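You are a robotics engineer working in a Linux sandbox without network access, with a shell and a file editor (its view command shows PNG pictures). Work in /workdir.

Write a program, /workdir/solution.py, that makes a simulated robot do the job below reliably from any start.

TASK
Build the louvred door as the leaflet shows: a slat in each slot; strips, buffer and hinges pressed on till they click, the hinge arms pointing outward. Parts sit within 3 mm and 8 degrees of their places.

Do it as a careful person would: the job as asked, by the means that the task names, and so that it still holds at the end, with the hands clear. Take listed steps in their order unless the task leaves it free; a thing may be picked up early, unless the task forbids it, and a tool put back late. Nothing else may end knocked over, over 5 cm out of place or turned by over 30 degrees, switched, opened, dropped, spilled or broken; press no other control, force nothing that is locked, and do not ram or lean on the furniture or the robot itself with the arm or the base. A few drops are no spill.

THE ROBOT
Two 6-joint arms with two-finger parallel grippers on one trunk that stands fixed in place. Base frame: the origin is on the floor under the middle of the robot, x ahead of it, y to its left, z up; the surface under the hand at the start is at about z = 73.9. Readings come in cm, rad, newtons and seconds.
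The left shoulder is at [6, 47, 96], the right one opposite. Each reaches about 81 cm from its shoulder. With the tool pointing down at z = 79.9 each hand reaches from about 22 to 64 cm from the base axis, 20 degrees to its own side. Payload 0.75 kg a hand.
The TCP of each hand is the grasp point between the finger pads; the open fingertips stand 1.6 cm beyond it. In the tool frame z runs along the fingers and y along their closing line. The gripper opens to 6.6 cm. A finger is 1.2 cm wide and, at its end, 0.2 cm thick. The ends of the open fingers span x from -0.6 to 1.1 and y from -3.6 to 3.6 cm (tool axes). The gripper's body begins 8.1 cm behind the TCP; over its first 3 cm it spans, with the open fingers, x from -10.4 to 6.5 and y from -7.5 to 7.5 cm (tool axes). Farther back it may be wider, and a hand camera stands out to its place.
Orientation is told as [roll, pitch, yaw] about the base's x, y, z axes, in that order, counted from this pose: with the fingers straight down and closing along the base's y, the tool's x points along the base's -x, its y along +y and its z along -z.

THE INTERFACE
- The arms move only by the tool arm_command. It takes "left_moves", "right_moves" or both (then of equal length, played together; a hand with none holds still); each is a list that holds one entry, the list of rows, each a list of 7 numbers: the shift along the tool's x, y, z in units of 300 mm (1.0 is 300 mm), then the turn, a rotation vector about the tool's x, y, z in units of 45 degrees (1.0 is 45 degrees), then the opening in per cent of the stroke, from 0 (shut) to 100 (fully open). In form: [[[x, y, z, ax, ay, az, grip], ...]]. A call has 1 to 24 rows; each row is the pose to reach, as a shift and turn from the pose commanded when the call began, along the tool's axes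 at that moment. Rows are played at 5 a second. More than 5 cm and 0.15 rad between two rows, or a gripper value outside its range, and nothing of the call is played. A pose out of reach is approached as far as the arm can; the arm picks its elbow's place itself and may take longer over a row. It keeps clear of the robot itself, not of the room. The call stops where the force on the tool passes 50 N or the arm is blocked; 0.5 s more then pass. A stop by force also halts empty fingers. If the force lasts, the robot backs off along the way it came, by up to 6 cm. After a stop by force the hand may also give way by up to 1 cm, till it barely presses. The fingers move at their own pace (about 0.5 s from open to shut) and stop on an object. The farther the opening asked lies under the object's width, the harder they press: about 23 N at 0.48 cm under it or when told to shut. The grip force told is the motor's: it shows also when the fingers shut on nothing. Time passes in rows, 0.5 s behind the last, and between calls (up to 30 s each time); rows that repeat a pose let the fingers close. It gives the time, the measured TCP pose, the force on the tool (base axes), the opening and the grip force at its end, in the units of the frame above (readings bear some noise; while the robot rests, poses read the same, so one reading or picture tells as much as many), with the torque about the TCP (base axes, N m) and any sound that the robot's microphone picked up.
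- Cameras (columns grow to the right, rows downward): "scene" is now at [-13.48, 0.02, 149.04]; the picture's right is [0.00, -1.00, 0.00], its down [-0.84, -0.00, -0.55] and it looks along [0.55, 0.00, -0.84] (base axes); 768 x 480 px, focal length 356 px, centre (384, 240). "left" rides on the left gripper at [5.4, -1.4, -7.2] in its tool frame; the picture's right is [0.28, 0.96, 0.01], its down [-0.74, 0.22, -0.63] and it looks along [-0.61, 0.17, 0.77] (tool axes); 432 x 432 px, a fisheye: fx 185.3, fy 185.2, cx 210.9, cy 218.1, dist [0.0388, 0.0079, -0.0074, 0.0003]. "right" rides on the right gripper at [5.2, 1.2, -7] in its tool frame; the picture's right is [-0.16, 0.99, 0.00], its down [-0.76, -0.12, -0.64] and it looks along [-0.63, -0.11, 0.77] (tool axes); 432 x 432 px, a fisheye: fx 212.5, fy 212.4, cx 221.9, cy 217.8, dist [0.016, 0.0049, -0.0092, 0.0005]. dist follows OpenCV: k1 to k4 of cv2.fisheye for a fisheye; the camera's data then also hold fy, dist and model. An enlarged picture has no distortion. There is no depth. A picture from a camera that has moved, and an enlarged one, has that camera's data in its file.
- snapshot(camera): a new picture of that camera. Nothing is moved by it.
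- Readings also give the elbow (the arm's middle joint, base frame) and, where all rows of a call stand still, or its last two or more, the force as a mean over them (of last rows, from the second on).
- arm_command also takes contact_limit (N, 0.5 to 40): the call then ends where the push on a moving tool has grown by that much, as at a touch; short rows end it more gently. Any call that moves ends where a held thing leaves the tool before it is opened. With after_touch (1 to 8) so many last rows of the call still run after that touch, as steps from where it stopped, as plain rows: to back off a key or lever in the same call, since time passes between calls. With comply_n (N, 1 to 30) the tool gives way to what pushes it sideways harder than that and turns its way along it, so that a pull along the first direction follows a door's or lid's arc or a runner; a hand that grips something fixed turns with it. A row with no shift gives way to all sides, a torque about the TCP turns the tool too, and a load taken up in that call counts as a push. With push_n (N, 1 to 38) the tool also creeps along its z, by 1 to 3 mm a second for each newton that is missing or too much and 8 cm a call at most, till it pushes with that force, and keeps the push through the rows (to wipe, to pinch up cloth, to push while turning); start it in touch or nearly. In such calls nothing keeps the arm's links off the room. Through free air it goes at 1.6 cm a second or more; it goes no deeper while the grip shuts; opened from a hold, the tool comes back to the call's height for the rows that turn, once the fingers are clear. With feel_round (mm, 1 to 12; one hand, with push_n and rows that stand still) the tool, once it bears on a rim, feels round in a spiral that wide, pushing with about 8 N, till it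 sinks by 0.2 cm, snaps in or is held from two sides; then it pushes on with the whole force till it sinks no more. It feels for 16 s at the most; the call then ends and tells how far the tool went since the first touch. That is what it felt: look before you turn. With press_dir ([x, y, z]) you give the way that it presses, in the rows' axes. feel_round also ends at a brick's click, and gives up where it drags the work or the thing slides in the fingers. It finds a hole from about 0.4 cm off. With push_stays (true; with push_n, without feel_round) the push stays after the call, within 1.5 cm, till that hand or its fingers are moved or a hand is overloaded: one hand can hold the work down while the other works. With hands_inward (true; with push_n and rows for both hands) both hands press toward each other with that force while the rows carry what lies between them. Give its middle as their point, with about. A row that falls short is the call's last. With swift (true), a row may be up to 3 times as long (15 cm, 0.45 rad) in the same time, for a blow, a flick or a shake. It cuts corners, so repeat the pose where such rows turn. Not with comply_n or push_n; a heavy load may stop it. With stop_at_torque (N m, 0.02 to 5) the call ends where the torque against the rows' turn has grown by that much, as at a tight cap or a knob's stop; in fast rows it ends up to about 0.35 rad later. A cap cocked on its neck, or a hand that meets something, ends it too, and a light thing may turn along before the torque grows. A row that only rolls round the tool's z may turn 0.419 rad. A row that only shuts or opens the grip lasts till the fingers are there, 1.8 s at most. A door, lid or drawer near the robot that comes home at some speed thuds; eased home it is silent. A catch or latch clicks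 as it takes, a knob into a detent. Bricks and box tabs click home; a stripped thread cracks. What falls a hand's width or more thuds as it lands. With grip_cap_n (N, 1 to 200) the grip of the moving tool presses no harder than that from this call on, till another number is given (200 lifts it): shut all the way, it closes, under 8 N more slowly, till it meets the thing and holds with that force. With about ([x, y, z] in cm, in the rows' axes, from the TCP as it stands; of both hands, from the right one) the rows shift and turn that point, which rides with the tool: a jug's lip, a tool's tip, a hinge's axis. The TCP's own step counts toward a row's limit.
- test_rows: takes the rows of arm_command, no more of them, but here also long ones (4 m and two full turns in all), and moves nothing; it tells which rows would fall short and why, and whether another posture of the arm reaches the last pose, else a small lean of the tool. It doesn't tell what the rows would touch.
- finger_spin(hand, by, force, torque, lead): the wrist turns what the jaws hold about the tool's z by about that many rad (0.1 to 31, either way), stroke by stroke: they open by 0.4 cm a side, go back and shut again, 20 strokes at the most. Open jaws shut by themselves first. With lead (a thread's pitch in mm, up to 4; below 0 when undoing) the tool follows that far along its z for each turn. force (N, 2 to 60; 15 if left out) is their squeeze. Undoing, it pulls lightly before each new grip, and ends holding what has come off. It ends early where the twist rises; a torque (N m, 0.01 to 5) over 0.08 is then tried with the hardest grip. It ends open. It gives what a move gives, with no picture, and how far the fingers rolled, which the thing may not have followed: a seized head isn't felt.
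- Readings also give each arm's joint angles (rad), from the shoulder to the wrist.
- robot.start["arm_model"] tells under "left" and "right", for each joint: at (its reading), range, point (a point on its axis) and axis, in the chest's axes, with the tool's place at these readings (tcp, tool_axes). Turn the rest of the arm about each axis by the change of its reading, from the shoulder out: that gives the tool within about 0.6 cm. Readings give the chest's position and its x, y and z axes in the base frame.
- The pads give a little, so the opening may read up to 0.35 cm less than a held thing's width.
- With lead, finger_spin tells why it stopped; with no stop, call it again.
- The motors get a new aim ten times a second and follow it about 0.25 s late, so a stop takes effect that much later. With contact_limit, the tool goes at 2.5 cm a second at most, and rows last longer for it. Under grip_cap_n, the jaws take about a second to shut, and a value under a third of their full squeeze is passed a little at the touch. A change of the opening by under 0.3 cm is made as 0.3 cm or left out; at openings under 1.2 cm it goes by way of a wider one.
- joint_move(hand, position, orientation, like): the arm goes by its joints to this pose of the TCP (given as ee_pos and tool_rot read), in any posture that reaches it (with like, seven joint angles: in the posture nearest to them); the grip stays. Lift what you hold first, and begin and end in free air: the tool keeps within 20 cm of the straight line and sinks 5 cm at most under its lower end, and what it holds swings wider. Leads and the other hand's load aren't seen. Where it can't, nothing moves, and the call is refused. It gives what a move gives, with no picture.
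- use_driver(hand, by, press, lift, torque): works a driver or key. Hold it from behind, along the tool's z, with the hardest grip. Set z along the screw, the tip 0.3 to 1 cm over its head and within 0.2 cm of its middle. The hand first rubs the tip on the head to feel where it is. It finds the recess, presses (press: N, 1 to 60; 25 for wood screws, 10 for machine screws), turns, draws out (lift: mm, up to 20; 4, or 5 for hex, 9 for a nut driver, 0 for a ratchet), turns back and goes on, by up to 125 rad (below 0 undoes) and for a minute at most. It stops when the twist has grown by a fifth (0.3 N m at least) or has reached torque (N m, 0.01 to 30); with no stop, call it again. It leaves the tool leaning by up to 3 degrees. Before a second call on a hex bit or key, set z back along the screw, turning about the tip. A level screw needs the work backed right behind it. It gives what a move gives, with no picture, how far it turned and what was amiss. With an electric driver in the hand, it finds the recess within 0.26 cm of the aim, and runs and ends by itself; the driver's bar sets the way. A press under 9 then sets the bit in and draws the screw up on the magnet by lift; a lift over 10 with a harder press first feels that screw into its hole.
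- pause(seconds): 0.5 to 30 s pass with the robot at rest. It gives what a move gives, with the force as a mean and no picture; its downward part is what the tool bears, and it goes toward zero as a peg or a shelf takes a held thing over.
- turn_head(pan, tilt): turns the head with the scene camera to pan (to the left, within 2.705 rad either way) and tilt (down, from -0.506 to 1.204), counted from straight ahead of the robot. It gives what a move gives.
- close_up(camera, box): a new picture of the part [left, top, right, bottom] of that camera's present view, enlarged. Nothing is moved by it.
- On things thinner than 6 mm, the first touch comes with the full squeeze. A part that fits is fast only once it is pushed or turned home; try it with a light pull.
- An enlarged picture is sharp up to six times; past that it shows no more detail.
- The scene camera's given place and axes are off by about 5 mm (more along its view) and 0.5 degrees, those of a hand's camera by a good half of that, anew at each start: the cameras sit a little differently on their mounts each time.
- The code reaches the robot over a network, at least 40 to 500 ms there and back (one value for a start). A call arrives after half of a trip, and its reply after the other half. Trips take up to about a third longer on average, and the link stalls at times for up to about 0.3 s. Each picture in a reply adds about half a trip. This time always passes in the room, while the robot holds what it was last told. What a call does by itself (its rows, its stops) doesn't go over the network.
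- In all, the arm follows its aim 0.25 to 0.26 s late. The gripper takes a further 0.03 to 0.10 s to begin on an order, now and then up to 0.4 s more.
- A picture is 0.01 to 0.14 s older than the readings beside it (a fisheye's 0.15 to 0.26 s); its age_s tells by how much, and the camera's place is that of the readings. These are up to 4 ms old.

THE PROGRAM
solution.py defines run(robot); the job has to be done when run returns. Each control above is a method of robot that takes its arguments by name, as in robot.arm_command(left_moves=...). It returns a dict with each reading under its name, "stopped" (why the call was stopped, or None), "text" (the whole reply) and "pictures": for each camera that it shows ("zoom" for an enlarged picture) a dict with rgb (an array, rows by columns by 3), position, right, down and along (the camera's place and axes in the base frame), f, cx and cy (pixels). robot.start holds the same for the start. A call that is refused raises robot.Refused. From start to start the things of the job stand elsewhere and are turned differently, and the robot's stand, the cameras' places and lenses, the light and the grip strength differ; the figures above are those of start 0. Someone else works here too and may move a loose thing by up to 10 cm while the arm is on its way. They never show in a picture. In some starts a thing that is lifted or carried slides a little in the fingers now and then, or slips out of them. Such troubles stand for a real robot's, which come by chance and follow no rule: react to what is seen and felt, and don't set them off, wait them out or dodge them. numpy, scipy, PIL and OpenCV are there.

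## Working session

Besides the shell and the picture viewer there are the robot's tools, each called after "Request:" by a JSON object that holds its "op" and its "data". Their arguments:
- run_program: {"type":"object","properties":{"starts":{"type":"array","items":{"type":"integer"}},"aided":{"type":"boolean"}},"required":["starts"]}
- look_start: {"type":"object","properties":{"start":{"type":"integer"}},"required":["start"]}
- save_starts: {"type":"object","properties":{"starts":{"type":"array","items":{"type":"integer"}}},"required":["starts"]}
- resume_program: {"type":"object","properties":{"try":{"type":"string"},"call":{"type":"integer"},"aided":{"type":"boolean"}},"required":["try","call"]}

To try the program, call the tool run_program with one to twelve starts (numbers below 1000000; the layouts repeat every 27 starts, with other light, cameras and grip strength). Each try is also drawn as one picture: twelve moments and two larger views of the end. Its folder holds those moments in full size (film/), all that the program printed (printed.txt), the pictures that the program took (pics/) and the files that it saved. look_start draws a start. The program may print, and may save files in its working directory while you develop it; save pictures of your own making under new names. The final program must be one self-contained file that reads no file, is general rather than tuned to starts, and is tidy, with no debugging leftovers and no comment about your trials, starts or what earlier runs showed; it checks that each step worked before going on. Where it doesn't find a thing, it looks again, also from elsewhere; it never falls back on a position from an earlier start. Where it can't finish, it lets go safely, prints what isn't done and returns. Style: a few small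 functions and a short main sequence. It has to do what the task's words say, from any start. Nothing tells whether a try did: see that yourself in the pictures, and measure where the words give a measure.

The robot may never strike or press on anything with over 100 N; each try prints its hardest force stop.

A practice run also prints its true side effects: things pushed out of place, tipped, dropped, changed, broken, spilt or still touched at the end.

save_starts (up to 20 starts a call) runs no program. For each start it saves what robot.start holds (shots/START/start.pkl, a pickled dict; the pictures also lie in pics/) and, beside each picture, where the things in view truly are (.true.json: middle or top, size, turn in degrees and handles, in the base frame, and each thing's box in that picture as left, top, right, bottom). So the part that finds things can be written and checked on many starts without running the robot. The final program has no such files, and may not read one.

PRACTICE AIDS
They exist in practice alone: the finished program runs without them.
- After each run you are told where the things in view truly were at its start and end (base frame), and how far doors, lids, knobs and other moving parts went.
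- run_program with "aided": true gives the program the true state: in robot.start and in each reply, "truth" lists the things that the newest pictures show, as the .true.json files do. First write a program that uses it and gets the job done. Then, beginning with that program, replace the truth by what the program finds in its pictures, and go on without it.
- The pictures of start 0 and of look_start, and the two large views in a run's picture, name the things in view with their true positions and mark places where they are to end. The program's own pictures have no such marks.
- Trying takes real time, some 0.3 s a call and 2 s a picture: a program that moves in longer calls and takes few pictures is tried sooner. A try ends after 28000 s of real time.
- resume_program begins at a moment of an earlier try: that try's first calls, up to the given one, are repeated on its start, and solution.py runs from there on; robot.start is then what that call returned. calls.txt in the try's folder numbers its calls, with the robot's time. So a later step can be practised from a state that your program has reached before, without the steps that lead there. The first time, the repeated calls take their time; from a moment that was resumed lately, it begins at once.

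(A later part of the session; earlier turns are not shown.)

```bash
cd /workdir && sed -n 520,1010p final.py
```

```text
    s.box((-2.6, 2.6), (-8.0, 8.0), (-12.5, -7.6)).box((4.0, 7.0), (-2.8, 2.8), (-11.4, -7.8))
    s.solid(rectangle((-11.0, -5.6), (-2.9, 2.9), -9.5), rectangle((-12.5, -3.6), (-2.9, 2.9), -14.5))
    s.skin = np.r_[s.skin, rectangle((4.0, 6.8), (-2.7, 2.7), -5.6)]
    return s


FRAME, SLAT, STRIP, HINGE, BUFFER = frame_shape(), slat_shape(), strip_shape(), hinge_shape(), buffer_shape()
HOLDER = Shape(0.5).box((-3.5, 3.5), (-13.5, 13.5), (-0.85, 0.85), creases=(True, False, True))
RACK_BAY = (Shape(1).box((-1.7, 1.7), (-6, 6), (-2.4, -1.7))
            .box((-1.7, 1.7), (-6, -4.6), (-2.4, -0.4)).box((-1.7, 1.7), (4.6, 6), (-2.4, -0.4)))
LINK = Shape(1).box((-2.5, 2.5), (-3, 3), (-2, 31))


# ---------------------------------------------------------------- the arms

UPPER_ARM, FOREARM, HAND, ELBOW_BEND, STROKE = 30.594, 30.0, 19.97, 0.1965, 6.6
AXES = (Z, Y, Y, Z, Y, Z)
JOINT_RANGE = np.array([(-3.0, -1.8, 0.4, -3.03, 0.15, -3.03), (3.0, 1.22, 3.0, 3.03, 2.2, 3.03)])
JOINT_OFFSET = np.array([0.018, 0.008, 0.01, 0.045, 0.028, 0.028])
DEAD_BAND = np.array([0.0015, 0.011, 0.0055, 0.0015, 0.0015, 0.0015])
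SAG = np.array([0, 0.02, 0.006, 0, 0, 0])
STIFFNESS = 100 * np.array([70, 235, 250, 55, 85, 10])
HAND_PLAY = np.repeat([0.08, 0.004], 3)


class Controls:
    """Calls the robot's controls, and notes whether a part has been heard to click home and not to pop out again."""

    def __init__(self, robot):
        self.robot, self.start, self.clicked = robot, robot.start, False
        self.gains = {camera: white_balance(picture["rgb"]) for camera, picture in robot.start["pictures"].items()}

    def call(self, control, **arguments):
        try:
            reply = getattr(self.robot, control)(**arguments)
        except self.robot.Refused as refusal:
            raise Failed(f"{control} was refused: {refusal}") from None
        for sound in re.findall("snap|click|pop", str(reply.get("heard"))):
            self.clicked = sound != "pop"
        return reply

    def picture(self, camera, box=None):
        """A picture, or a part of it enlarged, without the camera's colour cast."""
        reply = self.call("close_up", camera=camera, box=box) if box else self.call("snapshot", camera=camera)
        picture = reply["pictures"]["zoom" if box else camera]
        return {**picture, "rgb": (picture["rgb"] * self.gains[camera]).round().clip(0, 255).astype(np.uint8)}


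class Arm:
    """One arm. Its joint angles q are the true ones: the readings plus the offsets found for them."""

    def __init__(self, robot, name):
        self.robot, self.name, self.side = robot, name, 1 if name == "left" else -1
        self.shoulder = np.add(robot.start["chest position"], robot.start["arm_model"][name]["point"][1])
        self.offset, self.way, self.trim, self.opening = np.zeros(6), np.zeros(6), np.eye(4), STROKE
        self.note(robot.start)
        self.command, self.benches = self.read, []
        self.mount = inv(self.hand) @ View(robot.start["pictures"][name]).told

    def note(self, reply):
        self.reply, self.width = reply, reply[self.name + "_width"]
        self.read = np.delete(reply[self.name + "_joint angles"], 2) * [-self.side, 1, 1, -self.side, 1, -self.side]

    @property
    def q(self):
        return self.read + self.offset

    @property
    def hand(self):
        return self.fk(self.q) @ self.trim

    pose = hand

    def links(self, q):
        """The poses at the six joints and at the TCP."""
        T, poses = pose(self.shoulder), []
        for axis, angle, length in zip(AXES, q + [0, ELBOW_BEND, -ELBOW_BEND, 0, 0, 0],
                                       (0, UPPER_ARM, FOREARM, 0, 0, HAND)):
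            poses.append(T @ turn(axis * angle))
            T = poses[-1] @ shift(z=length)
        return np.array(poses + [T])

    def fk(self, q):
        return self.links(q)[-1]

    def ik(self, T):
        """Joint angles for one hand pose or many; out of reach, the elbow comes out stretched."""
        T = T @ inv(self.trim)
        wrist = T[..., :3, 3] - HAND * T[..., :3, 2] - self.shoulder
        elbow = np.arccos(np.clip((size(wrist) ** 2 - UPPER_ARM ** 2 - FOREARM ** 2) / (2 * UPPER_ARM * FOREARM), -1, 1))
        pan = np.arctan2(wrist[..., 1], wrist[..., 0])
        lift = np.arccos(unit(wrist)[..., 2]) - np.arctan2(np.sin(elbow), UPPER_ARM / FOREARM + np.cos(elbow))
        forearm = Rotation.from_euler("ZY", np.c_[pan.ravel(), (lift + elbow).ravel()]).as_matrix()
        M = forearm.reshape(*pan.shape, 3, 3).mT @ T[..., :3, :3]
        return np.stack([pan, lift - ELBOW_BEND, elbow + ELBOW_BEND, np.arctan2(M[..., 1, 2], M[..., 0, 2]),
                         np.arccos(M[..., 2, 2].clip(-1, 1)), np.arctan2(M[..., 2, 1], -M[..., 2, 0])], -1)

    def margin(self, T):
        """How far the joints stay from their limits at these hand poses."""
        read = self.ik(T) - self.offset
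        return np.minimum(read - JOINT_RANGE[0], JOINT_RANGE[1] - read).min(-1)

    def send(self, commands, pace=1.0):
        """Plays joint commands as rows."""
        poses = [self.fk(self.command)]
        for a, b in zip([self.command] + commands, commands):
            for count in itertools.count(1):
                steps = [self.fk(q) for q in np.linspace(a, b, count + 1)]
                strides = np.array([twist(inv(u) @ v) for u, v in zip(steps, steps[1:])])
                if size(strides[:, :3]).max() < 4.8 * pace and size(strides[:, 3:]).max() < 0.14 * pace:
                    break
            poses += steps[1:]
        for first in range(0, len(poses) - 1, 20):
            rows = [[*(twist(inv(poses[first]) @ T) / np.repeat([30, 45 * DEG], 3)).tolist(), 100 * self.opening / STROKE]
                    for T in poses[first + 1:first + 21]]
            self.note(self.robot.call("arm_command", **{self.name + "_moves": [rows]}))
            if self.reply["stopped"]:
                self.command = self.read - SAG
                raise Failed(f"the {self.name} arm stopped: {self.reply['stopped']}")
            if "out of reach" in self.reply["text"]:
                raise Short(f"the {self.name} arm falls short")
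        self.command = commands[-1]

    def play(self, path, pace=1.0, free=True):
        """Goes through joint angles, leading each joint by its dead band. A free move ends without contact."""
        commands, before = [], self.read
        for a, b in zip([self.q, *path], path):
            way = np.where(np.abs(b - a) > 0.002, np.sign(b - a), self.way)
            if np.any(way != self.way):
                commands.append(([self.command] + commands)[-1] + (way - self.way) * DEAD_BAND)
            commands.append(b - self.offset - SAG + way * DEAD_BAND)
            self.way = way
        try:
            self.send(commands + commands[-1:], pace)
        except Short:
            free = True
        if free:
            stuck = np.abs(self.read - before) < 0.0015
            self.way = np.where(stuck, ((self.command - self.read + SAG) / DEAD_BAND).clip(-1, 1), self.way)
            self.command = self.read - SAG + self.way * DEAD_BAND

    def slide(self, goal, free=True):
        """Moves the hand along a straight line; the shorter that is, the slower."""
        step = twist(inv(self.hand) @ goal)
        shares = np.linspace(0, 1, int(size(step[:3]) / 2) + 2)[1:]
        path = self.ik(np.array([self.hand @ untwist(step * k) for k in shares]))
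        self.play(list(path), np.clip(size(step[:3]) / 10, 0.09, 0.25), free)

    def strain(self, q, point):
        """How far each joint has to be commanded beyond q, for each newton that presses a point straight down."""
        links = self.links(q)[:6]
        return np.einsum("ni,nij,nj->n", np.cross(point - links[:, :3, 3], -Z), links[:, :3, :3], AXES) / STIFFNESS

    def press(self, point, most):
        """Presses a point straight down, harder and harder, till there is a click; then eases off without pulling."""
        rest, read, first, strain = self.command, self.read, self.hand[:3, 3], self.strain(self.q, point)
        with contextlib.suppress(Failed):
            with contextlib.suppress(Short):
                for force in most * np.array([0.2, 0.42, 0.6, 0.73, 0.83, 0.92, 1]):
                    felt = size(self.reply.get(self.name + "_mean force", self.reply[self.name + "_contact_force"]))
                    if self.robot.clicked or felt > 45 or size(self.hand[:3, 3] - first) > 1.2:
                        break
                    self.send([rest + force * strain] * 3)
            self.send(list(np.linspace(self.command, rest + self.read - read + 3 * strain, 7)))

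    def grip(self, opening):
        """Sets the fingers; where the jolt of their touch stops them, they are told once more."""
        self.opening = float(np.clip(opening, 0, STROKE))
        try:
            self.send([self.command] * 3)
        except Failed:
            self.send([self.command] * 3)

    def view(self):
        self.note(self.robot.call("pause", seconds=0.5))
        view = View(self.robot.picture(self.name))
        self.benches += [view.bench] * (len(self.benches) < 7)
        view.eye, view.arm, view.bench = self.hand @ self.mount, self, np.median(self.benches, 0)
        return view


# ---------------------------------------------------------------- what is where

TABLE_HEIGHT = 73.9
WORK_AREA = np.array([(17, -66), (82, 66)])
SCENE_CAMERA_ERROR = np.array([0.5, 0.5, 0.9, 0.009, 0.009, 0.009])
MOUNT_ERROR = np.array([0.4, 0.4, 0.2, 0.005, 0.005, 0.005])
EYE_PLAY = np.repeat([0.08, 0.007], 3)
FRAME_PLAY = np.array([0.2, 0.2, 0.05, 0.002, 0.002, 0.01])
TOOL_DOWN = turn(Y * np.pi)


class Thing:
    """A shape somewhere: its place is in the base frame, or in that of its holder (an arm or the door frame)."""

    def __init__(self, name, shape, place):
        self.name, self.shape, self.bulk, self.place = name, shape, shape.scaled(1, False), place
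        self.kind = self.holder = self.grasp = self.width = None
        self.doubtful, self.likeness = False, 0.0

    @property
    def pose(self):
        return self.holder.pose @ self.place if self.holder else self.place

    @property
    def skin(self):
        return apply(self.pose, self.shape.skin)

    def taken(self, arm, grasp, width):
        self.name, self.holder, self.place, self.grasp, self.width = self.kind.name, arm, inv(grasp), grasp, width

    def nudged(self, step):
        """Its place after a step about its origin (base axes), or about the pinch point (tool axes) if held."""
        pivot = PINCH if self.holder else self.place[:3, 3]
        return pose(pivot) @ step @ pose(-pivot) @ self.place


def scene_of(things):
    return [(thing.bulk, thing.pose) for thing in things]


class Cell:
    """The robot and all that it knows of the bench."""

    def __init__(self, robot):
        self.robot = Controls(robot)
        self.arms = [Arm(self.robot, "left"), Arm(self.robot, "right")]
        self.scale, self.table, self.camera_fix = 1.0, TABLE_HEIGHT, np.eye(4)
        self.overview, self.frame, self.kinds, self.parts, self.fixtures = None, None, {}, [], []
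        self.leads, self.mishaps, self.drawn = [], 0, np.eye(4)
        trunk = Shape(1).box((-40, 18), (-65, 65), (77, 84.3))
        for arm in self.arms:
            trunk.box((-12, 15), arm.shoulder[1] + np.array([-9, 9]), (84, 99))
        self.trunk = Thing("trunk", trunk, pose())

    def other(self, arm):
        return self.arms[arm is self.arms[0]]

    def things(self):
        return [self.trunk] + [self.frame] * bool(self.frame) + self.parts + self.fixtures

    def held_by(self, *holders):
        return [part for part in self.parts if part.holder in holders]

    def bodies(self, *arms):
        """The grippers, then the links."""
        return ([(gripper_shape(round(arm.width, 1)), arm.hand) for arm in arms]
                + [(LINK, T) for arm in arms for T in arm.links(arm.q)[1:3]])

    def hand_view(self, arm):
        view = arm.view()
        view.bodies = self.bodies(*self.arms)
        return view

    def close_up(self, left, top, width):
        return self.robot.picture("scene", [round(v) for v in (left, top, left + width, top + width / 1.6)])

    def scene_view(self, picture):
        view = View(picture)
        view.eye, view.bodies = self.camera_fix @ view.told, self.bodies(*self.arms)
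        view.bench = (self.overview or view).bench
        return view

    def zoom(self, points):
        """An enlarged scene picture that holds these points."""
        uv = self.overview.pixels(points)
        half = np.array([1.6, 1]) * np.clip((np.ptp(uv, axis=0) / [1.6, 1]).max() / 2 + 4, 40, 240)
        middle = np.clip((uv.min(0) + uv.max(0)) / 2, half, self.overview.size - half)
        return self.scene_view(self.close_up(*middle - half, 2 * half[0]))

    def panorama(self):
        """The whole work area, put together from enlarged scene pictures."""
        uv = self.overview.pixels(rectangle(*WORK_AREA.T, self.table))
        width = 8 * min(np.ceil(np.ptp(uv[:, 0]) / 24), self.overview.size[0] // 24)
        whole = np.array([3 * width, 2 * width / 1.6])
        left, top = np.round(np.clip((uv.min(0) + uv.max(0) - whole) / 2 - [0, 25], 0, self.overview.size - whole))
        tiles = [[self.close_up(left + i * width, top + j * width / 1.6, width) for i in range(3)] for j in range(2)]
        return self.scene_view({**tiles[0][0], "rgb": np.vstack([np.hstack([t["rgb"] for t in row]) for row in tiles])})

    def fit(self, loose, views, live=True):
        """A fit of the loose things, each with its sigma, and of the hands: as they are now if live, else one for each view."""
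        def scenes(x):
            steps = [untwist(v) for v in x.reshape(-1, 6)]
            moved = {key: T @ step for (key, T), step in zip({**wrists, **eyes}.items(), steps[len(loose):])}
            world = [(thing.shape, moved.get(thing.holder, np.eye(4)) @ thing.nudged(step))
                     for thing, step in zip(loose, steps)]
            world += [(gripper_shape(round(arm.width, 1)), moved[arm]) for arm in wrists] + still
            backs = [inv(moved[view.arm] @ view.arm.mount if view.arm in wrists else moved.get(view, view.eye)) for view in views]
            return [[(shape, back @ T) for shape, T in world + view.bodies[len(wrists):]] for view, back in zip(views, backs)]

        wrists = {arm: arm.fk(arm.q) for arm in self.arms if live}
        eyes = {view: view.eye for view in views if view.arm and not live}
        still = scene_of(thing for thing in self.things() if thing not in loose)
        return Fit(views, scenes, np.concatenate([*loose.values()] + [HAND_PLAY] * len(wrists) + [EYE_PLAY] * len(eyes)))

    def accept(self, loose, fit):
        steps = [untwist(v) for v in fit.x.reshape(-1, 6)]
        for thing, step in zip(loose, steps):
            thing.place = thing.nudged(step)
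        for arm, step in zip(self.arms, steps[len(loose):]):
            arm.trim = step

    def varied(self, costs):
        """Costs with a share of chance that grows with each mishap, so that another way is tried."""
        return costs + RANDOM.exponential(2 * self.mishaps, np.shape(costs)[-1])

    def room(self, arm, shape, poses, but=()):
        """The room that a shape moved by this arm has at each of these poses."""
        others = scene_of(thing for thing in self.things() if thing.holder is not arm and thing not in but)
        points = apply(poses, shape.skin)
        least = points[..., 2].min(1) - min([self.table] + [thing.skin[:, 2].min() for thing in but])
        for other, T in others + self.bodies(self.other(arm)):
            corners = apply(T, other.skin)
            near = np.maximum(points.min(1) - corners.max(0), corners.min(0) - points.max(1)).max(1) < least.clip(0, 8)
            if near.any():
                least[near] = np.minimum(least[near], gap(other, shape, inv(T) @ poses[near]))
        return least

    def hand_room(self, arm, hands):
        """The same for the gripper as it is, with what it holds, and for the forearm."""
        forearms = np.array([arm.links(q)[2] for q in arm.ik(hands)]).reshape(-1, 4, 4)
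        moved = [(gripper_shape(round(arm.width, 1)), hands), (LINK, forearms)]
        moved += [(part.bulk, hands @ part.place) for part in self.held_by(arm)]
        return np.min([self.room(arm, shape, poses) for shape, poses in moved], 0)


def travel(cell, arm, goal):
    """Takes the hand to a pose on a way through free air, by detours where it needs them."""
    def raised(q, by, chance=0.0):
        q = q + np.array([0, -1, 0.3, 0, 0.5, 0]) * by + RANDOM.normal(0, chance, 6)
        return np.clip(q, *(JOINT_RANGE + arm.offset + [[0.03], [-0.03]]))

    def lack(path):
        legs = [np.linspace(a, b, int(np.abs(b - a).max() / 0.07) + 2) for a, b in zip([start] + path, path)]
        hands = np.array([arm.fk(q) for q in np.concatenate(legs)])
        room = cell.hand_room(arm, hands)
        wanted = [room[i] - 0.3 + 0.2 * size(hands[:, :3, 3] - hands[i, :3, 3]) for i in (0, -1)]
        return max(0, np.max(np.min(wanted, 0).clip(None, 4) - room))

    start, end = arm.q, arm.ik(goal)
    ways = [[end]] + [[raised(start, a), raised(end, b), end] for a, b in ((0, 0.15), (0.15, 0), (0.15, 0.15), (0.3, 0.3))]
    for _ in range(250):
        out, home = (raised(q, RANDOM.uniform(0, 0.2), RANDOM.choice([0, 0.15])) for q in (start, end))
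        ways.append([out, raised((start + end) / 2, 0.3, 0.3), home, end])
    tried = []
    for path in ways:
        tried.append(lack(path))
        if min(tried) <= max(0, len(tried) - 25) / 150:
            return arm.play(ways[np.argmin(tried)])
    raise Failed(f"the {arm.name} arm has no free way")


def park(cell, *arms):
    for arm in arms:
        goal = shift(24, 54 * arm.side, 110) @ TOOL_DOWN
        if size(arm.ik(goal) - arm.q) > 0.2:
            travel(cell, arm, goal)


def vantages(cell, arm, point, distance, tilt=0.35, count=300):
    """Hand poses in free air from which the hand's camera sees a point."""
    hands = []
    for _ in range(count):
        R = turn([*RANDOM.normal(0, tilt, 2), 0]) @ turn(Z * RANDOM.uniform(-np.pi, np.pi)) @ TOOL_DOWN
        ray = unit(np.array([RANDOM.uniform(-0.45, 0), RANDOM.uniform(-0.3, 0.3), 1]))
        hands.append(pose(point) @ R @ pose(-arm.mount[:3, 3] - ray * distance * RANDOM.uniform(1, 1.5)))
    hands = np.array(hands)
    hands = hands[arm.margin(hands) > 0.12]
    return hands[cell.hand_room(arm, hands) > 5]


def tour(cell, arm):
    """Pictures of the frame from postures that differ much, and the joint angles of each."""
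    hands, views, postures = vantages(cell, arm, cell.frame.pose[:3, 3] + 6 * arm.side * Y, 20), [], []
    for _ in range(min(6, len(hands))):
        apart = np.min([size(arm.ik(hands) - q) for q in postures] + [np.full(len(hands), 1.3)], 0)
        travel(cell, arm, hands[np.argmax(apart - 0.2 * size(arm.ik(hands) - arm.q))])
        views.append(arm.view())
        postures.append(arm.read)
    park(cell, arm)
    return views, postures


def find_mount(arm, views):
    """Finds how the hand's camera sits, from the outline of the open fingers."""
    def fit_from(first):
        return Fit(views, lambda x: [[(fingers, inv(first @ untwist(x)))]] * len(views), MOUNT_ERROR).search().refine()

    fingers, firsts = gripper_shape(STROKE, False), [arm.mount @ shift(z=z) for z in np.linspace(-1.6, 1.6, 9)]
    fit, first = max(((fit_from(first), first) for first in firsts), key=lambda pair: pair[0].match(0))
    arm.mount = first @ untwist(fit.x)


def calibrate(cell):
    """Finds the joints' offsets, the scene camera's true place and the kit's size from views of the frame."""
    def frame_at(x):
        return pose(x[18:21]) @ cell.frame.place @ turn(Z * x[21]) @ scaling(cell.scale + x[22])

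    def camera_fix(x):
        return cell.overview.told @ untwist(x[12:18]) @ inv(cell.overview.told)

    def learn(view, read=None):
        def scenes(step):
            x, arm = mean + step[:23], view.arm
            if not arm:
                return [[(FRAME, inv(camera_fix(x) @ view.told) @ frame_at(x))]]
            hand = arm.fk(read + x[6 * cell.arms.index(arm):][:6]) @ untwist(step[23:])
            return [[(FRAME, inv(hand @ arm.mount) @ frame_at(x)), (gripper_shape(STROKE), inv(arm.mount))]]

        fit = Fit([view], scenes, block_diag(spread, np.diag(HAND_PLAY ** 2))).search().refine()
        if fit.match(0) > 0.55:
            mean[:], spread[:] = mean + fit.x[:23], fit.spread[:23, :23]
        return fit.match(0)

    mean = np.zeros(23)
    spread = np.diag(np.r_[JOINT_OFFSET, JOINT_OFFSET, SCENE_CAMERA_ERROR, 1.5, 1.2, 1.2, 0.015, 0.025] ** 2)
    before = learn(cell.zoom(cell.frame.skin))
    tours = [tour(cell, arm) for arm in cell.arms]
    if learn(cell.zoom(cell.frame.skin)) < max(0.55, 0.85 * before):
        raise Failed("the door frame has been moved")
    for arm, (views, postures) in zip(cell.arms, tours):
        find_mount(arm, views[::2])
        if sum(learn(*shot) > 0.55 for shot in zip(views, postures)) < 4:
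            raise Failed(f"the {arm.name} camera does not make out the door frame")
    cell.arms[0].offset, cell.arms[1].offset = mean[:6], mean[6:12]
    cell.camera_fix, place = camera_fix(mean), frame_at(mean)
    cell.overview.eye = cell.camera_fix @ cell.overview.told
    cell.scale += mean[22]
    cell.frame = Thing("frame", FRAME.scaled(cell.scale), place @ scaling(1 / cell.scale))
    cell.table = place[2, 3] - FRAME_HEIGHT * cell.scale


# ---------------------------------------------------------------- grasps and their choice

HAND_OVER_COST = 3.0
AWKWARD_COST = 18.0
LAY_DOWN_COST = 28.0
SPARE = 1.4
Pick = collections.namedtuple("Pick", "cost arm grasp width skew")


class Kind:
    """A kind of part. Its grasps are tool poses in the part's frame, by [symmetry, grasp]."""

    def __init__(self, name, count, shape, scale, symmetries, holds):
        self.name, self.count, self.shape, self.symmetries = name, count, shape.scaled(scale), np.array(symmetries)
        found = []
        for flip, (point, R, width, cost) in itertools.product((90, -90), holds):
            grasp = pose(np.multiply(point, scale)) @ R @ turn(Z * flip * DEG) @ TOOL_DOWN @ pose(-PINCH)
            new = all(np.abs(self.symmetries @ grasp - known).max((1, 2)).min() > 1e-3 for known, _, _ in found)
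            if new and gap(self.shape, gripper_shape(round(width * scale + 1, 1)), grasp) > 0.3:
                found.append((grasp, round(width * scale, 1), cost))
        grasps, self.widths, self.costs = map(np.array, zip(*found))
        self.grasps = self.symmetries[:, None] @ grasps

    def for_grasps(self, function):
        """function(grasps, their width) for all grasps."""
        values = np.zeros(self.grasps.shape[:2])
        for width in np.unique(self.widths):
            values[:, self.widths == width] = function(self.grasps[:, self.widths == width], width)
        return values

    def swap_costs(self, held, held_width):
        """What it costs to take the part by each grasp from a hand that holds it so; each hand is open in its turn."""
        def room(grasps, width):
            least = np.full(grasps.shape[:2], np.inf)
            for widths in ((held_width, width), (held_width, width + SPARE), (held_width + SPARE, width)):
                if (free := least > 0.35).any():
                    giver, taker = (gripper_shape(round(w, 1)) for w in widths)
                    least[free] = np.minimum(least[free], gap(giver, taker, inv(held) @ grasps[free]))
            return least

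        rooms = self.for_grasps(room)
        return np.where(rooms > 0.35, HAND_OVER_COST + 1.3 / rooms.clip(0.35), np.inf)

    def swaps(self):
        return np.array([self.swap_costs(*held).min(0) for held in zip(self.grasps[0], self.widths)])


def holds(across, width, points, pitches, cost=0.0):
    """Pinches across one of a part's axes, pitched about it; off the middle or leaning, they cost more."""
    R = {"x": pose(), "y": turn(Z * np.pi / 2), "z": turn(-Y * np.pi / 2)}[across]
    return [(p, R @ turn(X * a * DEG), width, cost + p[1] ** 2 / 20 + 0.8 * np.sin(a * DEG) ** 2)
            for p in points for a in pitches]


def kinds_of_kit(scale):
    leans, all_round = (-52, -45, -30, -15, 0, 15, 30, 45, 52), range(-165, 181, 15)
    halves = [turn(axis * np.pi) for axis in (0 * Z, Z, X, Y)]
    slat = holds("x", 0.6, [(0, y, 0.8) for y in (-5, -2.5, 0, 2.5, 5)], leans)
```

```bash
cd /workdir && sed -n 1010,1500p final.py
```

```text
    slat = holds("x", 0.6, [(0, y, 0.8) for y in (-5, -2.5, 0, 2.5, 5)], leans)
    for depth, cost in ((0.1, 1.0), (-0.25, 2.5)):
        slat += holds("z", 3.2, [(depth, y, 0) for y in (-6.5, -4.5, -2.5, 0, 2.5, 4.5, 6.5)], leans[2:-2], cost)
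    strip = [hold for lean in leans + (180,) for hold in holds(
        "x", 1.45, [(0, y, 1.05 + 0.15 * abs(np.sin(lean * DEG))) for y in (-11, -8, -5, -2.5, 0, 2.5, 5, 8, 11)], [lean])]
    strip += holds("z", 1.55, [(-0.15, y, 0.78) for y in (-10, -6, -3, 0, 3, 6, 10)], (-45, -22, 0, 22, 45), 0.5)
    hinge = (holds("x", 1.56, [(0, y, 2.2) for y in (0, 1.3, 2.6, 3.9)], all_round)
             + holds("x", 2.56, [(0, 0, -0.7)], (-150, 150, 180), 0.5)
             + holds("y", 2.56, [(0, 0, -0.6)], (-150, 150, 180), 0.5)
             + holds("y", 5.4, [(0, 1.95, 2.2)], leans, 1.5))
    buffer = (holds("x", 1.6, [(0, 0, 0.75)], all_round) + holds("x", 1.0, [(0, 0, -0.8)], all_round, 0.5)
              + holds("z", 2.9, [(0.1, 0, 0.35)], (0,), 1.5))
    return {"slat": Kind("slat", 8, SLAT, scale, halves, slat),
            "strip": Kind("strip", 2, STRIP, scale, halves[:2], strip),
            "hinge": Kind("hinge", 2, HINGE, scale, halves[:1], hinge),
            "buffer": Kind("buffer", 1, BUFFER, scale, [turn(Z * a * DEG) for a in all_round], buffer)}


def seats(scale):
    """The places of the parts in the frame, in the leaflet's order."""
    def at(x, y, z=0):
        return pose(np.array([x, y, z]) * scale)

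    return ([("slat", at(10.5 - SLOT_PITCH * k, 0, -1.5) @ turn(Y * SLOT_LEAN)) for k in range(8)]
            + [("strip", at(0, y) @ turn(Z * np.pi / 2)) for y in (-7.8, 7.8)]
            + [("hinge", at(x, 10.3)) for x in (-10.5, 10.5)] + [("buffer", at(0, -10.3))])


def backed(T, way):
    """Poses moved by a vector, or each by its own."""
    T = T.copy()
    T[..., :3, 3] += way
    return T


def reach_costs(cell, arm, hands, way, width, but):
    """What it costs to bring the hand to each pose from the side that way points to. To graze something costs much."""
    margin = np.minimum(arm.margin(hands), arm.margin(backed(hands, 4 * way)))
    room = np.full(margin.shape, -np.inf)
    room[margin > 0.03] = cell.room(arm, gripper_shape(round(width, 1)), hands[margin > 0.03], but)
    tight = 0.3 / room.clip(0.05) + (room < 0.05) * (AWKWARD_COST - 50 * room.clip(-1))
    stretch = (1.1 - arm.ik(hands)[..., 2]).clip(0)
    return np.where(room > -0.25, 0.15 / margin.clip(0.03) + tight + 4 * stretch ** 2, np.inf)


def press_costs(cell, arm, hands, width, part):
    """The same for a press, which needs a well bent elbow, and room for a command far below the hand."""
    costs = reach_costs(cell, arm, hands, Z, width, [part])
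    fine = np.isfinite(costs)
    if fine.any():
        aims = np.array([q + 42 * arm.strain(q, T[:3, 3]) - arm.offset for q, T in zip(arm.ik(hands[fine]), hands[fine])])
        room = gap(cell.trunk.bulk, gripper_shape(2), np.array([arm.fk(q) for q in aims]))
        costs[fine] += 12 * ((room < -0.2) | np.any(aims != aims.clip(*JOINT_RANGE), 1))
        costs[fine] += 8 * (1.1 - arm.ik(hands[fine])[:, 2]).clip(0) ** 2
    return costs


def seat_costs(cell, arm, part, seat, grasps, width):
    """A hinge is best pressed right over its cup. A slat is held by its faces, and let go before it is home."""
    if part.kind.name != "slat":
        levered = (part.kind.name == "hinge") & (apply(grasps, PINCH[None])[..., 0, 1] > 1.7 * cell.scale)
        return press_costs(cell, arm, cell.frame.pose @ seat @ shift(z=0.15) @ grasps, width + 0.3, part) + 10 * levered
    goal = cell.frame.pose @ seat @ shift(z=1.0)
    return reach_costs(cell, arm, goal @ grasps, goal[:3, 2], width + 0.3, [part]) + (np.inf if width > 1 else 0)


def pick_costs(cell, arm, part, skew):
    def costs(grasps, width):
        hands = part.pose @ grasps @ skew
        return reach_costs(cell, arm, hands, Z, min(width + SPARE, STROKE), [part]) + 6 * hands[..., 2, 1] ** 2

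    return part.kind.for_grasps(costs)


def choose_pick(cell, part, to_go, tries=60):
    """The best way to pick a part up; where it is hard to get at, the hand is skewed against the grasp."""
    skews, costs, later = [], [], np.array([[cell.varied(to_go[arm])] for arm in cell.arms])
    for attempt in range(tries):
        angles = RANDOM.uniform(-1, 1, 3) * [0.4, 0.15, 0.4] * min(1, 4 * attempt / tries)
        skews.append(pose(PINCH) @ turn(angles) @ pose(-PINCH))
        costs.append([pick_costs(cell, arm, part, skews[-1]) for arm in cell.arms] + later + 12 * size(angles[::2]))
        if np.min(costs) <= later.min() + 12 + attempt / 6:
            break
    attempt, side, symmetry, index = np.unravel_index(np.argmin(costs), np.shape(costs))
    return Pick(np.min(costs), cell.arms[side], part.kind.grasps[symmetry, index], part.kind.widths[index], skews[attempt])


def costs_to_go(cell, part, seat):
    """For each arm and grasp, what it costs from there to seat the part; it may be handed over or laid down on the way."""
    kind = part.kind
    direct = {arm: kind.for_grasps(functools.partial(seat_costs, cell, arm, part, seat)).min(0) + 2 * kind.costs
              for arm in cell.arms}
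    costs = direct
    for _ in range(3):
        costs = {arm: np.minimum(direct[arm], kind.costs + (kind.swaps + costs[cell.other(arm)]).min(1))
                 for arm in cell.arms}
    return {arm: np.minimum(costs[arm], fresh_start(costs) + kind.costs) for arm in cell.arms}


def fresh_start(to_go):
    """What it costs to lay a part down and to seat it from there."""
    return LAY_DOWN_COST + min(costs.min() for costs in to_go.values())


def cheapest(costs, complaint):
    """The index of the least cost."""
    if not np.isfinite(costs).any():
        raise Failed(complaint)
    return np.unravel_index(np.argmin(costs), np.shape(costs))


# ---------------------------------------------------------------- finding things

# A thing's paint, how long its straight edges show, how it may rest (its direction that points down, and its height
# over the bench), and the least likeness at which it counts as found.
Look = collections.namedtuple("Look", "paint lengths rests least")
HINGE_DOWNS = [-Z, (0, 0.62, -0.78), (0.3, 0.57, -0.77), (-0.3, 0.57, -0.77), (0.86, 0, 0.5), (-0.86, 0, 0.5), Z, (0, -1, 0.2)]
LOOKS = {
    "frame": Look("cream", (8, 40), [(-Z, 0)], 0.52),
    "holder": Look("wood", (5, 31), [(-Z, 0), (X, 0)], 0.58),
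    "racked slat": Look("lit blue", (4, 22), [(-Z, 0.8)], 0.62),
    "slat": Look("blue", (4, 20), [(X, 0), (-Z, 0)], 0.53),
    "strip": Look("white", (6, 36), [(-Z, 0), (X, 0), (Z, 0)], 0.58),
    "hinge": Look("steel", (1.2, 7), [(down, 0) for down in HINGE_DOWNS] + [(-Z, 0.55)], 0.5),
    "buffer": Look("grey", (0.5, 3.2), [(X, 0)], 0.33),
}
FOUND_PLAY = np.array([0.4, 0.4, 0.1, 0.03, 0.03, 0.06])
CLOSE_PLAY = np.array([0.4, 0.4, 0.3, 0.09, 0.09, 0.06])


def surface(samples, depth=0.0):
    """The places of edge samples on the rounded surface, or that deep under it."""
    return samples[:, :3] + (samples[:, 12:13] - depth) * unit(samples[:, 6:9] + samples[:, 9:12])


def spots(shape, paint):
    """Points just inside a shape, where its paint shows."""
    rims = shape.samples[size(shape.samples[:, 6:9] - shape.samples[:, 9:12]) > 0.1]
    if paint == "lit blue":
        rims = rims[rims[:, 2] > rims[:, 2].max() - 0.05]
    return surface(rims[np.linspace(0, len(rims) - 1, 24).astype(int)], 0.25)


def guesses(view, shape, down, level, segments):
    """Poses of a shape resting at a level, such that one of its long edges runs along one of the segments."""
    R = Rotation.align_vectors(-Z, down)[0].as_matrix()
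    P, along = surface(shape.samples) @ R.T, shape.samples[:, 3:6] @ R.T
    _, line, count = np.unique(np.c_[np.cross(P, along), along].round(2), axis=0, return_inverse=True, return_counts=True)
    usable = np.flatnonzero((count[line] > 0.6 * count.max()) & (np.abs(along[:, 2]) < 0.8))
    i, j = (index.ravel() for index in np.meshgrid(np.arange(len(segments)), usable[::len(usable) // 250 + 1]))
    points = view.ground(segments.mean(1)[i], level + P[j, 2] - np.min(shape.skin @ R[2]))
    plane = np.cross(*view.rays(segments).swapaxes(0, 1))[i]
    heading = np.arctan2(plane[:, 1], plane[:, 0]) - np.arctan2(along[j, 1], along[j, 0])
    swing = np.arccos(np.clip(-plane[:, 2] * along[j, 2] / size(plane[:, :2]) / size(along[j, :2]), -1, 1))
    j, points = np.r_[j, j], np.r_[points, points]
    poses = np.tile(np.eye(4), (len(j), 1, 1))
    poses[:, :3, :3] = Rotation.from_rotvec(np.outer(np.r_[heading + swing, heading - swing], Z)).as_matrix() @ R
    poses[:, :3, 3] = points - np.einsum("nij,nj->ni", poses[:, :3, :3], surface(shape.samples)[j])
    sight = np.einsum("nij,ni->nj", poses[:, :3, :3], view.eye[:3, 3] - points)
    facing = np.sum(np.einsum("nki,ni->nk", shape.samples[j, 6:12].reshape(-1, 2, 3), sight) > 0, 1)
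    return poses[(facing == 1) | (facing * shape.samples[j, 13] == 2)]


def painted(view, shape, paint, poses, unseen, trust=0.0):
    """How well the colours suit a shape at each of these poses; unseen(points) tells which points don't count."""
    T = inv(view.eye) @ poses
    points = apply(T, spots(shape, paint))
    seen = ~unseen(points.reshape(-1, 3)).reshape(points.shape[:2]) + 1e-6
    share = np.average(view.at(view.paints[paint], view.project(points)), 1, seen)
    share = trust + (share - trust) * (3 * seen.mean(1)).clip(0, 1)
    if not len(shape.dots):
        return share
    tone = np.average(view.at(view.tone, view.project(points)).mean(2), 1, seen)
    dots = apply(T, shape.dots)
    black = ((tone[:, None] - view.at(view.tone, view.project(dots)).mean(2)) / 0.2).clip(0, 1)
    black[unseen(dots.reshape(-1, 3)).reshape(black.shape)] = 0.7
    facing = (4 * -np.sum(T[:, :3, 2] * unit(T[:, :3, 3]), 1) + 4 * (paint == "grey")).clip(0, 1)
    return share * (0.9 + facing * (0.5 * black.mean(1) - 0.4))


def edged(view, paint, uv, normals, rim, tolerance):
    """How well the picture bears out each edge sample; beyond an outline the paint should end, which can't be told on the door."""
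    weight, on_door = (0.2, 0.5) if paint in ("steel", "wood") else (0.6, 0)
    beyond = np.where(view.at(view.door, uv + 4 * normals), on_door, view.at(view.paints[paint], uv + 4 * normals))
    return (1 - weight * rim * beyond) / (1 + (view.edge_distance(uv, normals) / tolerance) ** 2)


def outlined(view, shape, paint, poses, covered):
    """How well the edges suit a shape at each of these poses; covered ones count a little against it."""
    samples = shape.samples[RANDOM.permutation(len(shape.samples))[:160]]
    T = inv(view.eye) @ poses
    f1, f2 = (inv(T)[:, :3, 3] @ n.T - np.sum(n * samples[:, :3], 1) for n in (samples[:, 6:9], samples[:, 9:12]))
    i, j = np.nonzero((f1 * f2 < 0) | ((f1 > 0) & (samples[:, 13] > 0)))
    uv, ahead, inside = (view.project(np.einsum("nij,nj->ni", T[i, :3, :3], P[j]) + T[i, :3, 3])
                         for P in (surface(samples), surface(samples) + 0.01 * samples[:, 3:6], surface(samples, 0.1)))
    normals = unit(ahead - uv)[:, ::-1] * [1, -1]
    normals[np.sum(normals * (inside - uv), 1) > 0] *= -1
    borne = edged(view, paint, uv, normals, f1[i, j] * f2[i, j] < 0, 2.5)
    seen = ~view.at(covered, uv) & view.shows(uv)
    return np.bincount(i, borne * seen, len(T)) / (np.bincount(i, 0.4 + 0.6 * seen, len(T)) + 1)


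def upright(poses):
    """A little less than 1 for poses that are upside down, as these are rare."""
    return np.where(poses[..., 2, 2] < -0.7, 0.85, 1)


def rating(view, shape, paint, poses, covered, most=6000):
    """Colours and edges together; only the poses with the best colours are rated."""
    colours = painted(view, shape, paint, poses, lambda P: view.at(covered, view.project(P)))
    good, scores = np.flatnonzero(colours > max(0.3, np.sort(colours)[-most:].min(initial=1) - 1e-3)), np.zeros(len(poses))
    for some in np.array_split(good, len(good) // 4000 + 1):
        scores[some] = colours[some] * outlined(view, shape, paint, poses[some], covered)
    return scores * upright(poses)


def breed(kind, views, poses, vary):
    """The pose of a part that suits the views best, bred from these; vary(poses, k) gives changed ones."""
    masks, paint = [view.covered(view.bodies) for view in views], LOOKS[kind.name].paint
    for k in np.geomspace(1, 0.1, 8):
        scores = sum(rating(view, kind.shape, paint, poses, mask, 1500) for view, mask in zip(views, masks))
        best = poses[np.argsort(-scores)[:30]]
        poses = np.r_[best, vary(best.repeat(10, 0), k)]
    return best[0]


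def evidence(fit, paint):
    """For each view of a fit: how well the colours suit its first thing, how well each edge sample does, and how many are hidden."""
    for view, ((shape, T), *others) in zip(fit.views, fit.scenes(fit.x)):
        P, along, rim = view.edges(shape, T)
        seen = ~hidden(apply(T, P), others)
        colours = painted(view, shape, paint, (view.eye @ T)[None], lambda P: hidden(P, others) | ~view.shows(view.project(P)), 0.6)
        yield colours[0], edged(view, paint, *view.place(T, P[seen], along[seen]), rim[seen], 2.0), np.sum(~seen)


def likeness(fit, paint):
    """All that in one figure (0 to 1); what is hidden counts a little against the thing."""
    found = list(evidence(fit, paint))
    expected = 3 + sum(len(edges) + 0.2 * unseen / len(found) for _, edges, unseen in found)
    return sum(colours * edges.sum() for colours, edges, _ in found) / expected


def proposals(cell, view, name, shape, rests, known, area):
    """Rated poses of a thing in an area of a view, away from the known things."""
    paint, (shortest, longest), _, _ = LOOKS[name]
    covered, ends = view.covered(scene_of(known)), view.ground(view.segments, cell.table + 1.5)
    middles, lengths = ends.mean(1)[:, :2], size(ends[:, 0] - ends[:, 1])
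    keep = (lengths > shortest) & (lengths < longest) & np.all(middles.clip(*area) == middles, 1)
    keep &= ~view.at(covered, view.segments.mean(1))
    keep &= ~hidden(apply(inv(view.eye), ends.mean(1)), [(body, inv(view.eye) @ T) for body, T in view.bodies])
    poses, scores = np.zeros((0, 4, 4)), np.zeros(0)
    for down, level in rests * bool(keep.any()):
        more = guesses(view, shape, down, cell.table + level, view.segments[keep])
        rated = rating(view, shape, paint, more, covered, min(6000, 48000 // len(rests)))
        poses, scores = np.r_[poses, more[rated > 0.1]], np.r_[scores, rated[rated > 0.1]]
    return poses, scores


def candidates(cell, view, name, shape, count, known, area=WORK_AREA):
    """The likeliest of them for a thing that rests on the bench, each unlike the others."""
    poses, scores = proposals(cell, view, name, shape, LOOKS[name].rests, known, area)
    points, best = apply(poses, shape.skin.mean(0)[None])[:, 0], []
    while len(best) < count and np.any(scores > 0.1):
        i = np.argmax(scores)
        best.append(Thing(name, shape, poses[i]))
        apart = size(points - points[i])
        axes = np.sum(poses[:, :3, :3] * poses[i, :3, :3], 1)
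        alike = axes[:, 2] > 0.9 if name == "buffer" else (axes if name in ("hinge", "frame") else np.abs(axes)).min(1) > 0.97
        overlaps = (apart < 2.5) | (clearance(shape, apply(inv(poses[i]), points)[:, None]) < 1)
        scores = scores * np.where(alike & (apart < min(2.5, 0.15 * LOOKS[name].lengths[1])), 0, 1 - 0.1 * overlaps)
    return best


def unobstructed(cell, shape, poses):
    """At which poses a shape is not sunk in the door, another part or the backdrop."""
    points = apply(poses, spots(shape, None))[:, :, None]
    solids = [thing for thing in cell.things() if thing.name not in ("rack", "holder")]
    return np.any([clearance(thing.bulk, apply(inv(thing.pose), points)) < 0 for thing in solids], 0).mean(1) < 0.3


def sift(cell, things, views, count, play):
    """Fits each of the things to the views and sorts them, the best first; gives up to count that are borne out."""
    for thing in things:
        fit = cell.fit({thing: play}, views, live=False).refine()
        thing.likeness, thing.place = likeness(fit, LOOKS[thing.name].paint), thing.nudged(untwist(fit.x[:6]))
        thing.likeness *= unobstructed(cell, thing.shape, thing.pose[None])[0]
    things.sort(key=lambda thing: -thing.likeness * upright(thing.pose))
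    found = []
    for thing in (thing for thing in things if thing.likeness > LOOKS[thing.name].least):
        uv = views[0].pixels(apply(thing.pose, spots(thing.shape, LOOKS[thing.name].paint)))
        near = [other for other in found if gap(other.bulk, thing.bulk, inv(other.pose) @ thing.pose) < 1.5]
        if views[0].at(views[0].covered(scene_of(near)), uv).mean() < 0.4:
            found.append(thing)
    return found[:count]


def find(cell, view, name, shape, count):
    """Up to count more things of a kind that the panorama shows."""
    things = candidates(cell, view, name, shape, count + 10, cell.things())
    return sift(cell, things, [view], count, FOUND_PLAY)


def possible(cell, kind, poses):
    """Those of the poses at which a part is not sunk in anything."""
    poses = poses[cell.room(cell.arms[0], kind.shape.scaled(0.87, False), poses) > -0.15]
    return poses[unobstructed(cell, kind.shape, poses)]


def jostled(cell, kind, poses, k):
    """Possible poses of a part near these; k tells how near."""
    levers = np.array([size(np.cross(kind.shape.skin, axis)).max() for axis in (X, Y, Z)])
    return possible(cell, kind, poses @ scatter(k * np.r_[0.6, 0.6, 0.6, 0.6 / levers], len(poses)))


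def tumbled(cell, kind, views, area, lead):
    """Sets of likely poses of a part that may lean on something or lie on top of it."""
    yield jostled(cell, kind, backed(np.array([lead] * 9000), np.outer(np.linspace(cell.table - lead[2, 3], 0, 9000), Z)), 3)
    for view in views:
        rests = [(down + RANDOM.normal(0, tilt, 3) * [1, min(1, 3 / kind.shape.skin[:, 1].max()), 1], level)
                 for down, _ in LOOKS[kind.name].rests[:4] for tilt in (0, 0.3, 0.6, 1.5, 3)
                 for level in np.array([0, 1.7, FRAME_HEIGHT]) * cell.scale]
        poses, scores = proposals(cell, view, kind.name, kind.shape, rests, [cell.trunk], area)
        yield possible(cell, kind, poses[np.argsort(-scores)[:5000]])


def turned_over(cell, kind, place):
    """Sets of poses of a part, one for each way to turn it by right angles about its longest piece."""
    piece = max(kind.shape.hulls, key=lambda hull: np.ptp(hull, axis=0).max())
    pivot = pose((piece.min(0) + piece.max(0)) / 2)
    for R in Rotation.create_group("O").as_matrix():
        yield jostled(cell, kind, np.array([place @ pivot @ pose(R=R) @ inv(pivot)] * 600), 2)


def backdrop(cell, recess=0):
    """The leaflets and the wall, as blocks that begin where the bench is last seen, or that much behind."""
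    view, blocks = cell.overview, []
    ways = np.array([turn(Z * a)[:3, 0] for a in np.arange(-48, 48.1, 0.5) * DEG])
    grid = np.r_[view.eye[:2, 3], cell.table] + ways[:, None] * np.arange(125, 50, -0.5)[:, None]
    tones = view.at(view.tone, view.pixels(grid))
    white = np.median(view.at(view.tone, view.pixels(apply(cell.frame.pose, spots(cell.frame.shape, "cream")))), 0)
    bench = size(hue(tones - view.bench)) < size(hue(tones - white))
    bench |= view.at(view.covered(scene_of(cell.things()), 1), view.pixels(grid))
    bench[:, -8:] = True
    labels = ndimage.label(ndimage.binary_opening(bench, np.ones((3, 3))))[0]
    wide = (labels > 0) & (np.bincount(labels.ravel())[labels] > 600)
    feet = ndimage.median_filter(np.argmax(wide, 1), 11)
    rim = cv2.approxPolyDP(grid[np.arange(len(grid)), feet, :2].astype(np.float32), 1.5, False)[:, 0]
    rim = np.c_[rim, np.full(len(rim), cell.table)]
    for a, b in zip(rim, rim[1:]):
        away = np.cross(unit(b - a), Z)
        if away @ unit((a + b) / 2 - np.r_[view.eye[:2, 3], cell.table]) > 0.6:
            foot = np.array([a, b, b + 20 * away, a + 20 * away]) + recess * away
            blocks.append(Thing("backdrop", Shape(1).solid(foot, foot + 30 * Z + 7 * away), pose()))
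    return blocks


def find_frame(cell, view):
    """Finds the door frame; the first time, its size too."""
    def fitted(T, scale):
        def place(x):
            return pose(x[:3]) @ T @ turn(Z * x[3])

        fit = Fit([view], lambda x: [[(FRAME, inv(view.eye) @ place(x) @ scaling(scale + x[4]))]],
                  [0.6, 0.6, 0.01, 0.03, 0.001 if cell.frame else 0.02]).search().refine()
        return fit.match(0), place(fit.x), scale + fit.x[4]

    def best():
        return max(fits, key=lambda fit: fit[0], default=(0, pose(), 1))

    fits = [fitted(cell.frame.place, cell.scale)] if cell.frame else []
    for scale in [cell.scale] if cell.frame else np.arange(0.9, 1.13, 0.025):
        fits += [fitted(guess.place, scale) for guess in candidates(cell, view, "frame", FRAME.scaled(scale), 6, [cell.trunk])]
    fits += [fitted(best()[1] @ turn(Z * angle), best()[2]) for angle in (0, np.pi)]
    match, place, scale = best()
    if match < LOOKS["frame"].least:
        raise Failed("the door frame is not to be seen")
    if not cell.frame:
        cell.scale, cell.frame = scale, Thing("frame", FRAME.scaled(scale), place)
    cell.frame.place = place


def look_over(cell):
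    """The panorama, with the arms out of the way."""
    park(cell, *cell.arms)
    cell.overview = cell.scene_view(cell.robot.picture("scene"))
    return cell.panorama()


def missing(cell, kind):
    return kind.count - sum(part.kind is kind for part in cell.parts)


def enlist(cell, kind, parts, doubtful):
    for part in parts:
        part.kind, part.doubtful = kind, doubtful
    cell.parts += parts


def find_rack(cell, view, bays):
    """Finds the slats that stand beside others or in known bays; returns the rack's bays."""
    def neighbours(thing, others, within):
        return [other for other in others if other is not thing and size((other.place - thing.place)[:3, 3]) < within]

    slat = cell.kinds["slat"]
    found = find(cell, view, "racked slat", slat.shape, missing(cell, slat))
    racked = [part for part in found if neighbours(part, found + bays, 5)]
    enlist(cell, slat, racked, cell.mishaps > 1)
    empty = [bay for bay in bays if not neighbours(bay, racked, 1.5)]
    return empty + [Thing("rack", RACK_BAY.scaled(cell.scale), part.place) for part in racked]


def survey(cell):
    """Finds the loose things anew with the scene camera; their old places and the runners-up are kept as leads."""
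    view = look_over(cell)
    find_frame(cell, view)
    cell.leads = cell.held_by(None) + cell.leads
    rack, holder = ([thing for thing in cell.fixtures if thing.name == name] for name in ("rack", "holder"))
    cell.parts, cell.fixtures = [part for part in cell.parts if part.holder], []
    rack = find_rack(cell, view, rack)
    cell.fixtures = rack + backdrop(cell, 5)
    for name, kind in cell.kinds.items():
        if count := missing(cell, kind):
            found = find(cell, view, name, kind.shape, count + 2)
            enlist(cell, kind, found[:count], True)
            cell.leads += found[count:]
    cell.fixtures = rack + (find(cell, view, "holder", HOLDER.scaled(cell.scale), 1) or holder)
    cell.fixtures += backdrop(cell)


def make_out(cell, kind, views, area, lead, anyhow):
    """The part that these views show in an area, if any: resting on the bench, or lying anyhow."""
    def bred(seeds):
        vary = functools.partial(jostled, cell, kind)
        return [Thing(kind.name, kind.shape, breed(kind, views, poses, vary)) for poses in seeds if len(poses)]

    known, things = [thing for thing in cell.things() if thing.name != "holder"], [Thing(kind.name, kind.shape, lead)]
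    for view in views:
        view.door = view.covered(scene_of([cell.frame] + cell.held_by(cell.frame)))
        things += candidates(cell, view, kind.name, kind.shape, 10, known, area)
    if anyhow:
        things += bred(tumbled(cell, kind, views, area, lead))
    found, least = sift(cell, things, views, 1, CLOSE_PLAY), LOOKS[kind.name].least
    if 0.65 * least < things[0].likeness < 1.15 * least:
        found = sift(cell, things[:1] + bred(turned_over(cell, kind, things[0].place)), views, 1, CLOSE_PLAY)
    return [thing for thing in found if thing.likeness > 1.06 * least]


def look_about(cell, kind, point, reach, lead, anyhow):
    """Looks for a part about a point, with the scene camera and with a hand's camera from two sides."""
    park(cell, *cell.arms)
    area = point[:2] + [[-reach], [reach]]
    views = [cell.zoom(rectangle(*area.T, point[2]))]
    for k in (1, 1.4, 2):
        choices = [(arm, vantages(cell, arm, point, k * (11 + reach / 2), 0.35 * k)) for arm in cell.arms]
        arm, hands = max(choices, key=lambda pair: len(pair[1]))
        if len(hands) > 3:
            break
    ways = unit(apply(hands, arm.mount[None, :3, 3])[:, 0] - point)
    for _ in range(min(2, len(hands))):
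        apart = np.min([size(ways - unit(view.eye[:3, 3] - point)) for view in views], 0)
        travel(cell, arm, hands[np.argmax(apart.clip(0, 0.7) + 1.5 * ways[:, 2])])
        views.insert(0, cell.hand_view(arm))
    found = make_out(cell, kind, views, area, lead, anyhow)
    enlist(cell, kind, found, False)
    return found[0] if found else None


def hunt(cell, kind, lead):
    """Looks for a part under the place where one was last seen or suspected, and again if it shows up aside of that."""
    found = look_about(cell, kind, np.r_[lead[:2, 3], cell.table + 1], 16, lead, True)
    if not found or size((found.pose - lead)[:2, 3]) < 4:
        return found
    cell.parts.remove(found)
    return look_about(cell, kind, found.skin.mean(0), size(kind.shape.skin).max() + 4, found.pose, True)


def known_part(cell, kind):
    """A part of this kind that is in a hand, or whose place is sure or proves right from near by."""
    def rank(part):
        return not part.holder, part.doubtful, *cell.varied([size(part.pose[:3, 3] - cell.frame.pose[:3, 3]) / 2])

    for part in sorted((part for part in cell.held_by(*cell.arms, None) if part.kind is kind), key=rank):
        if not part.doubtful:
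            return part
        cell.parts.remove(part)
        if found := look_about(cell, kind, part.skin.mean(0), size(part.shape.skin).max() + 2, part.pose, False):
            return found
    return None


def next_part(cell, kind):
```

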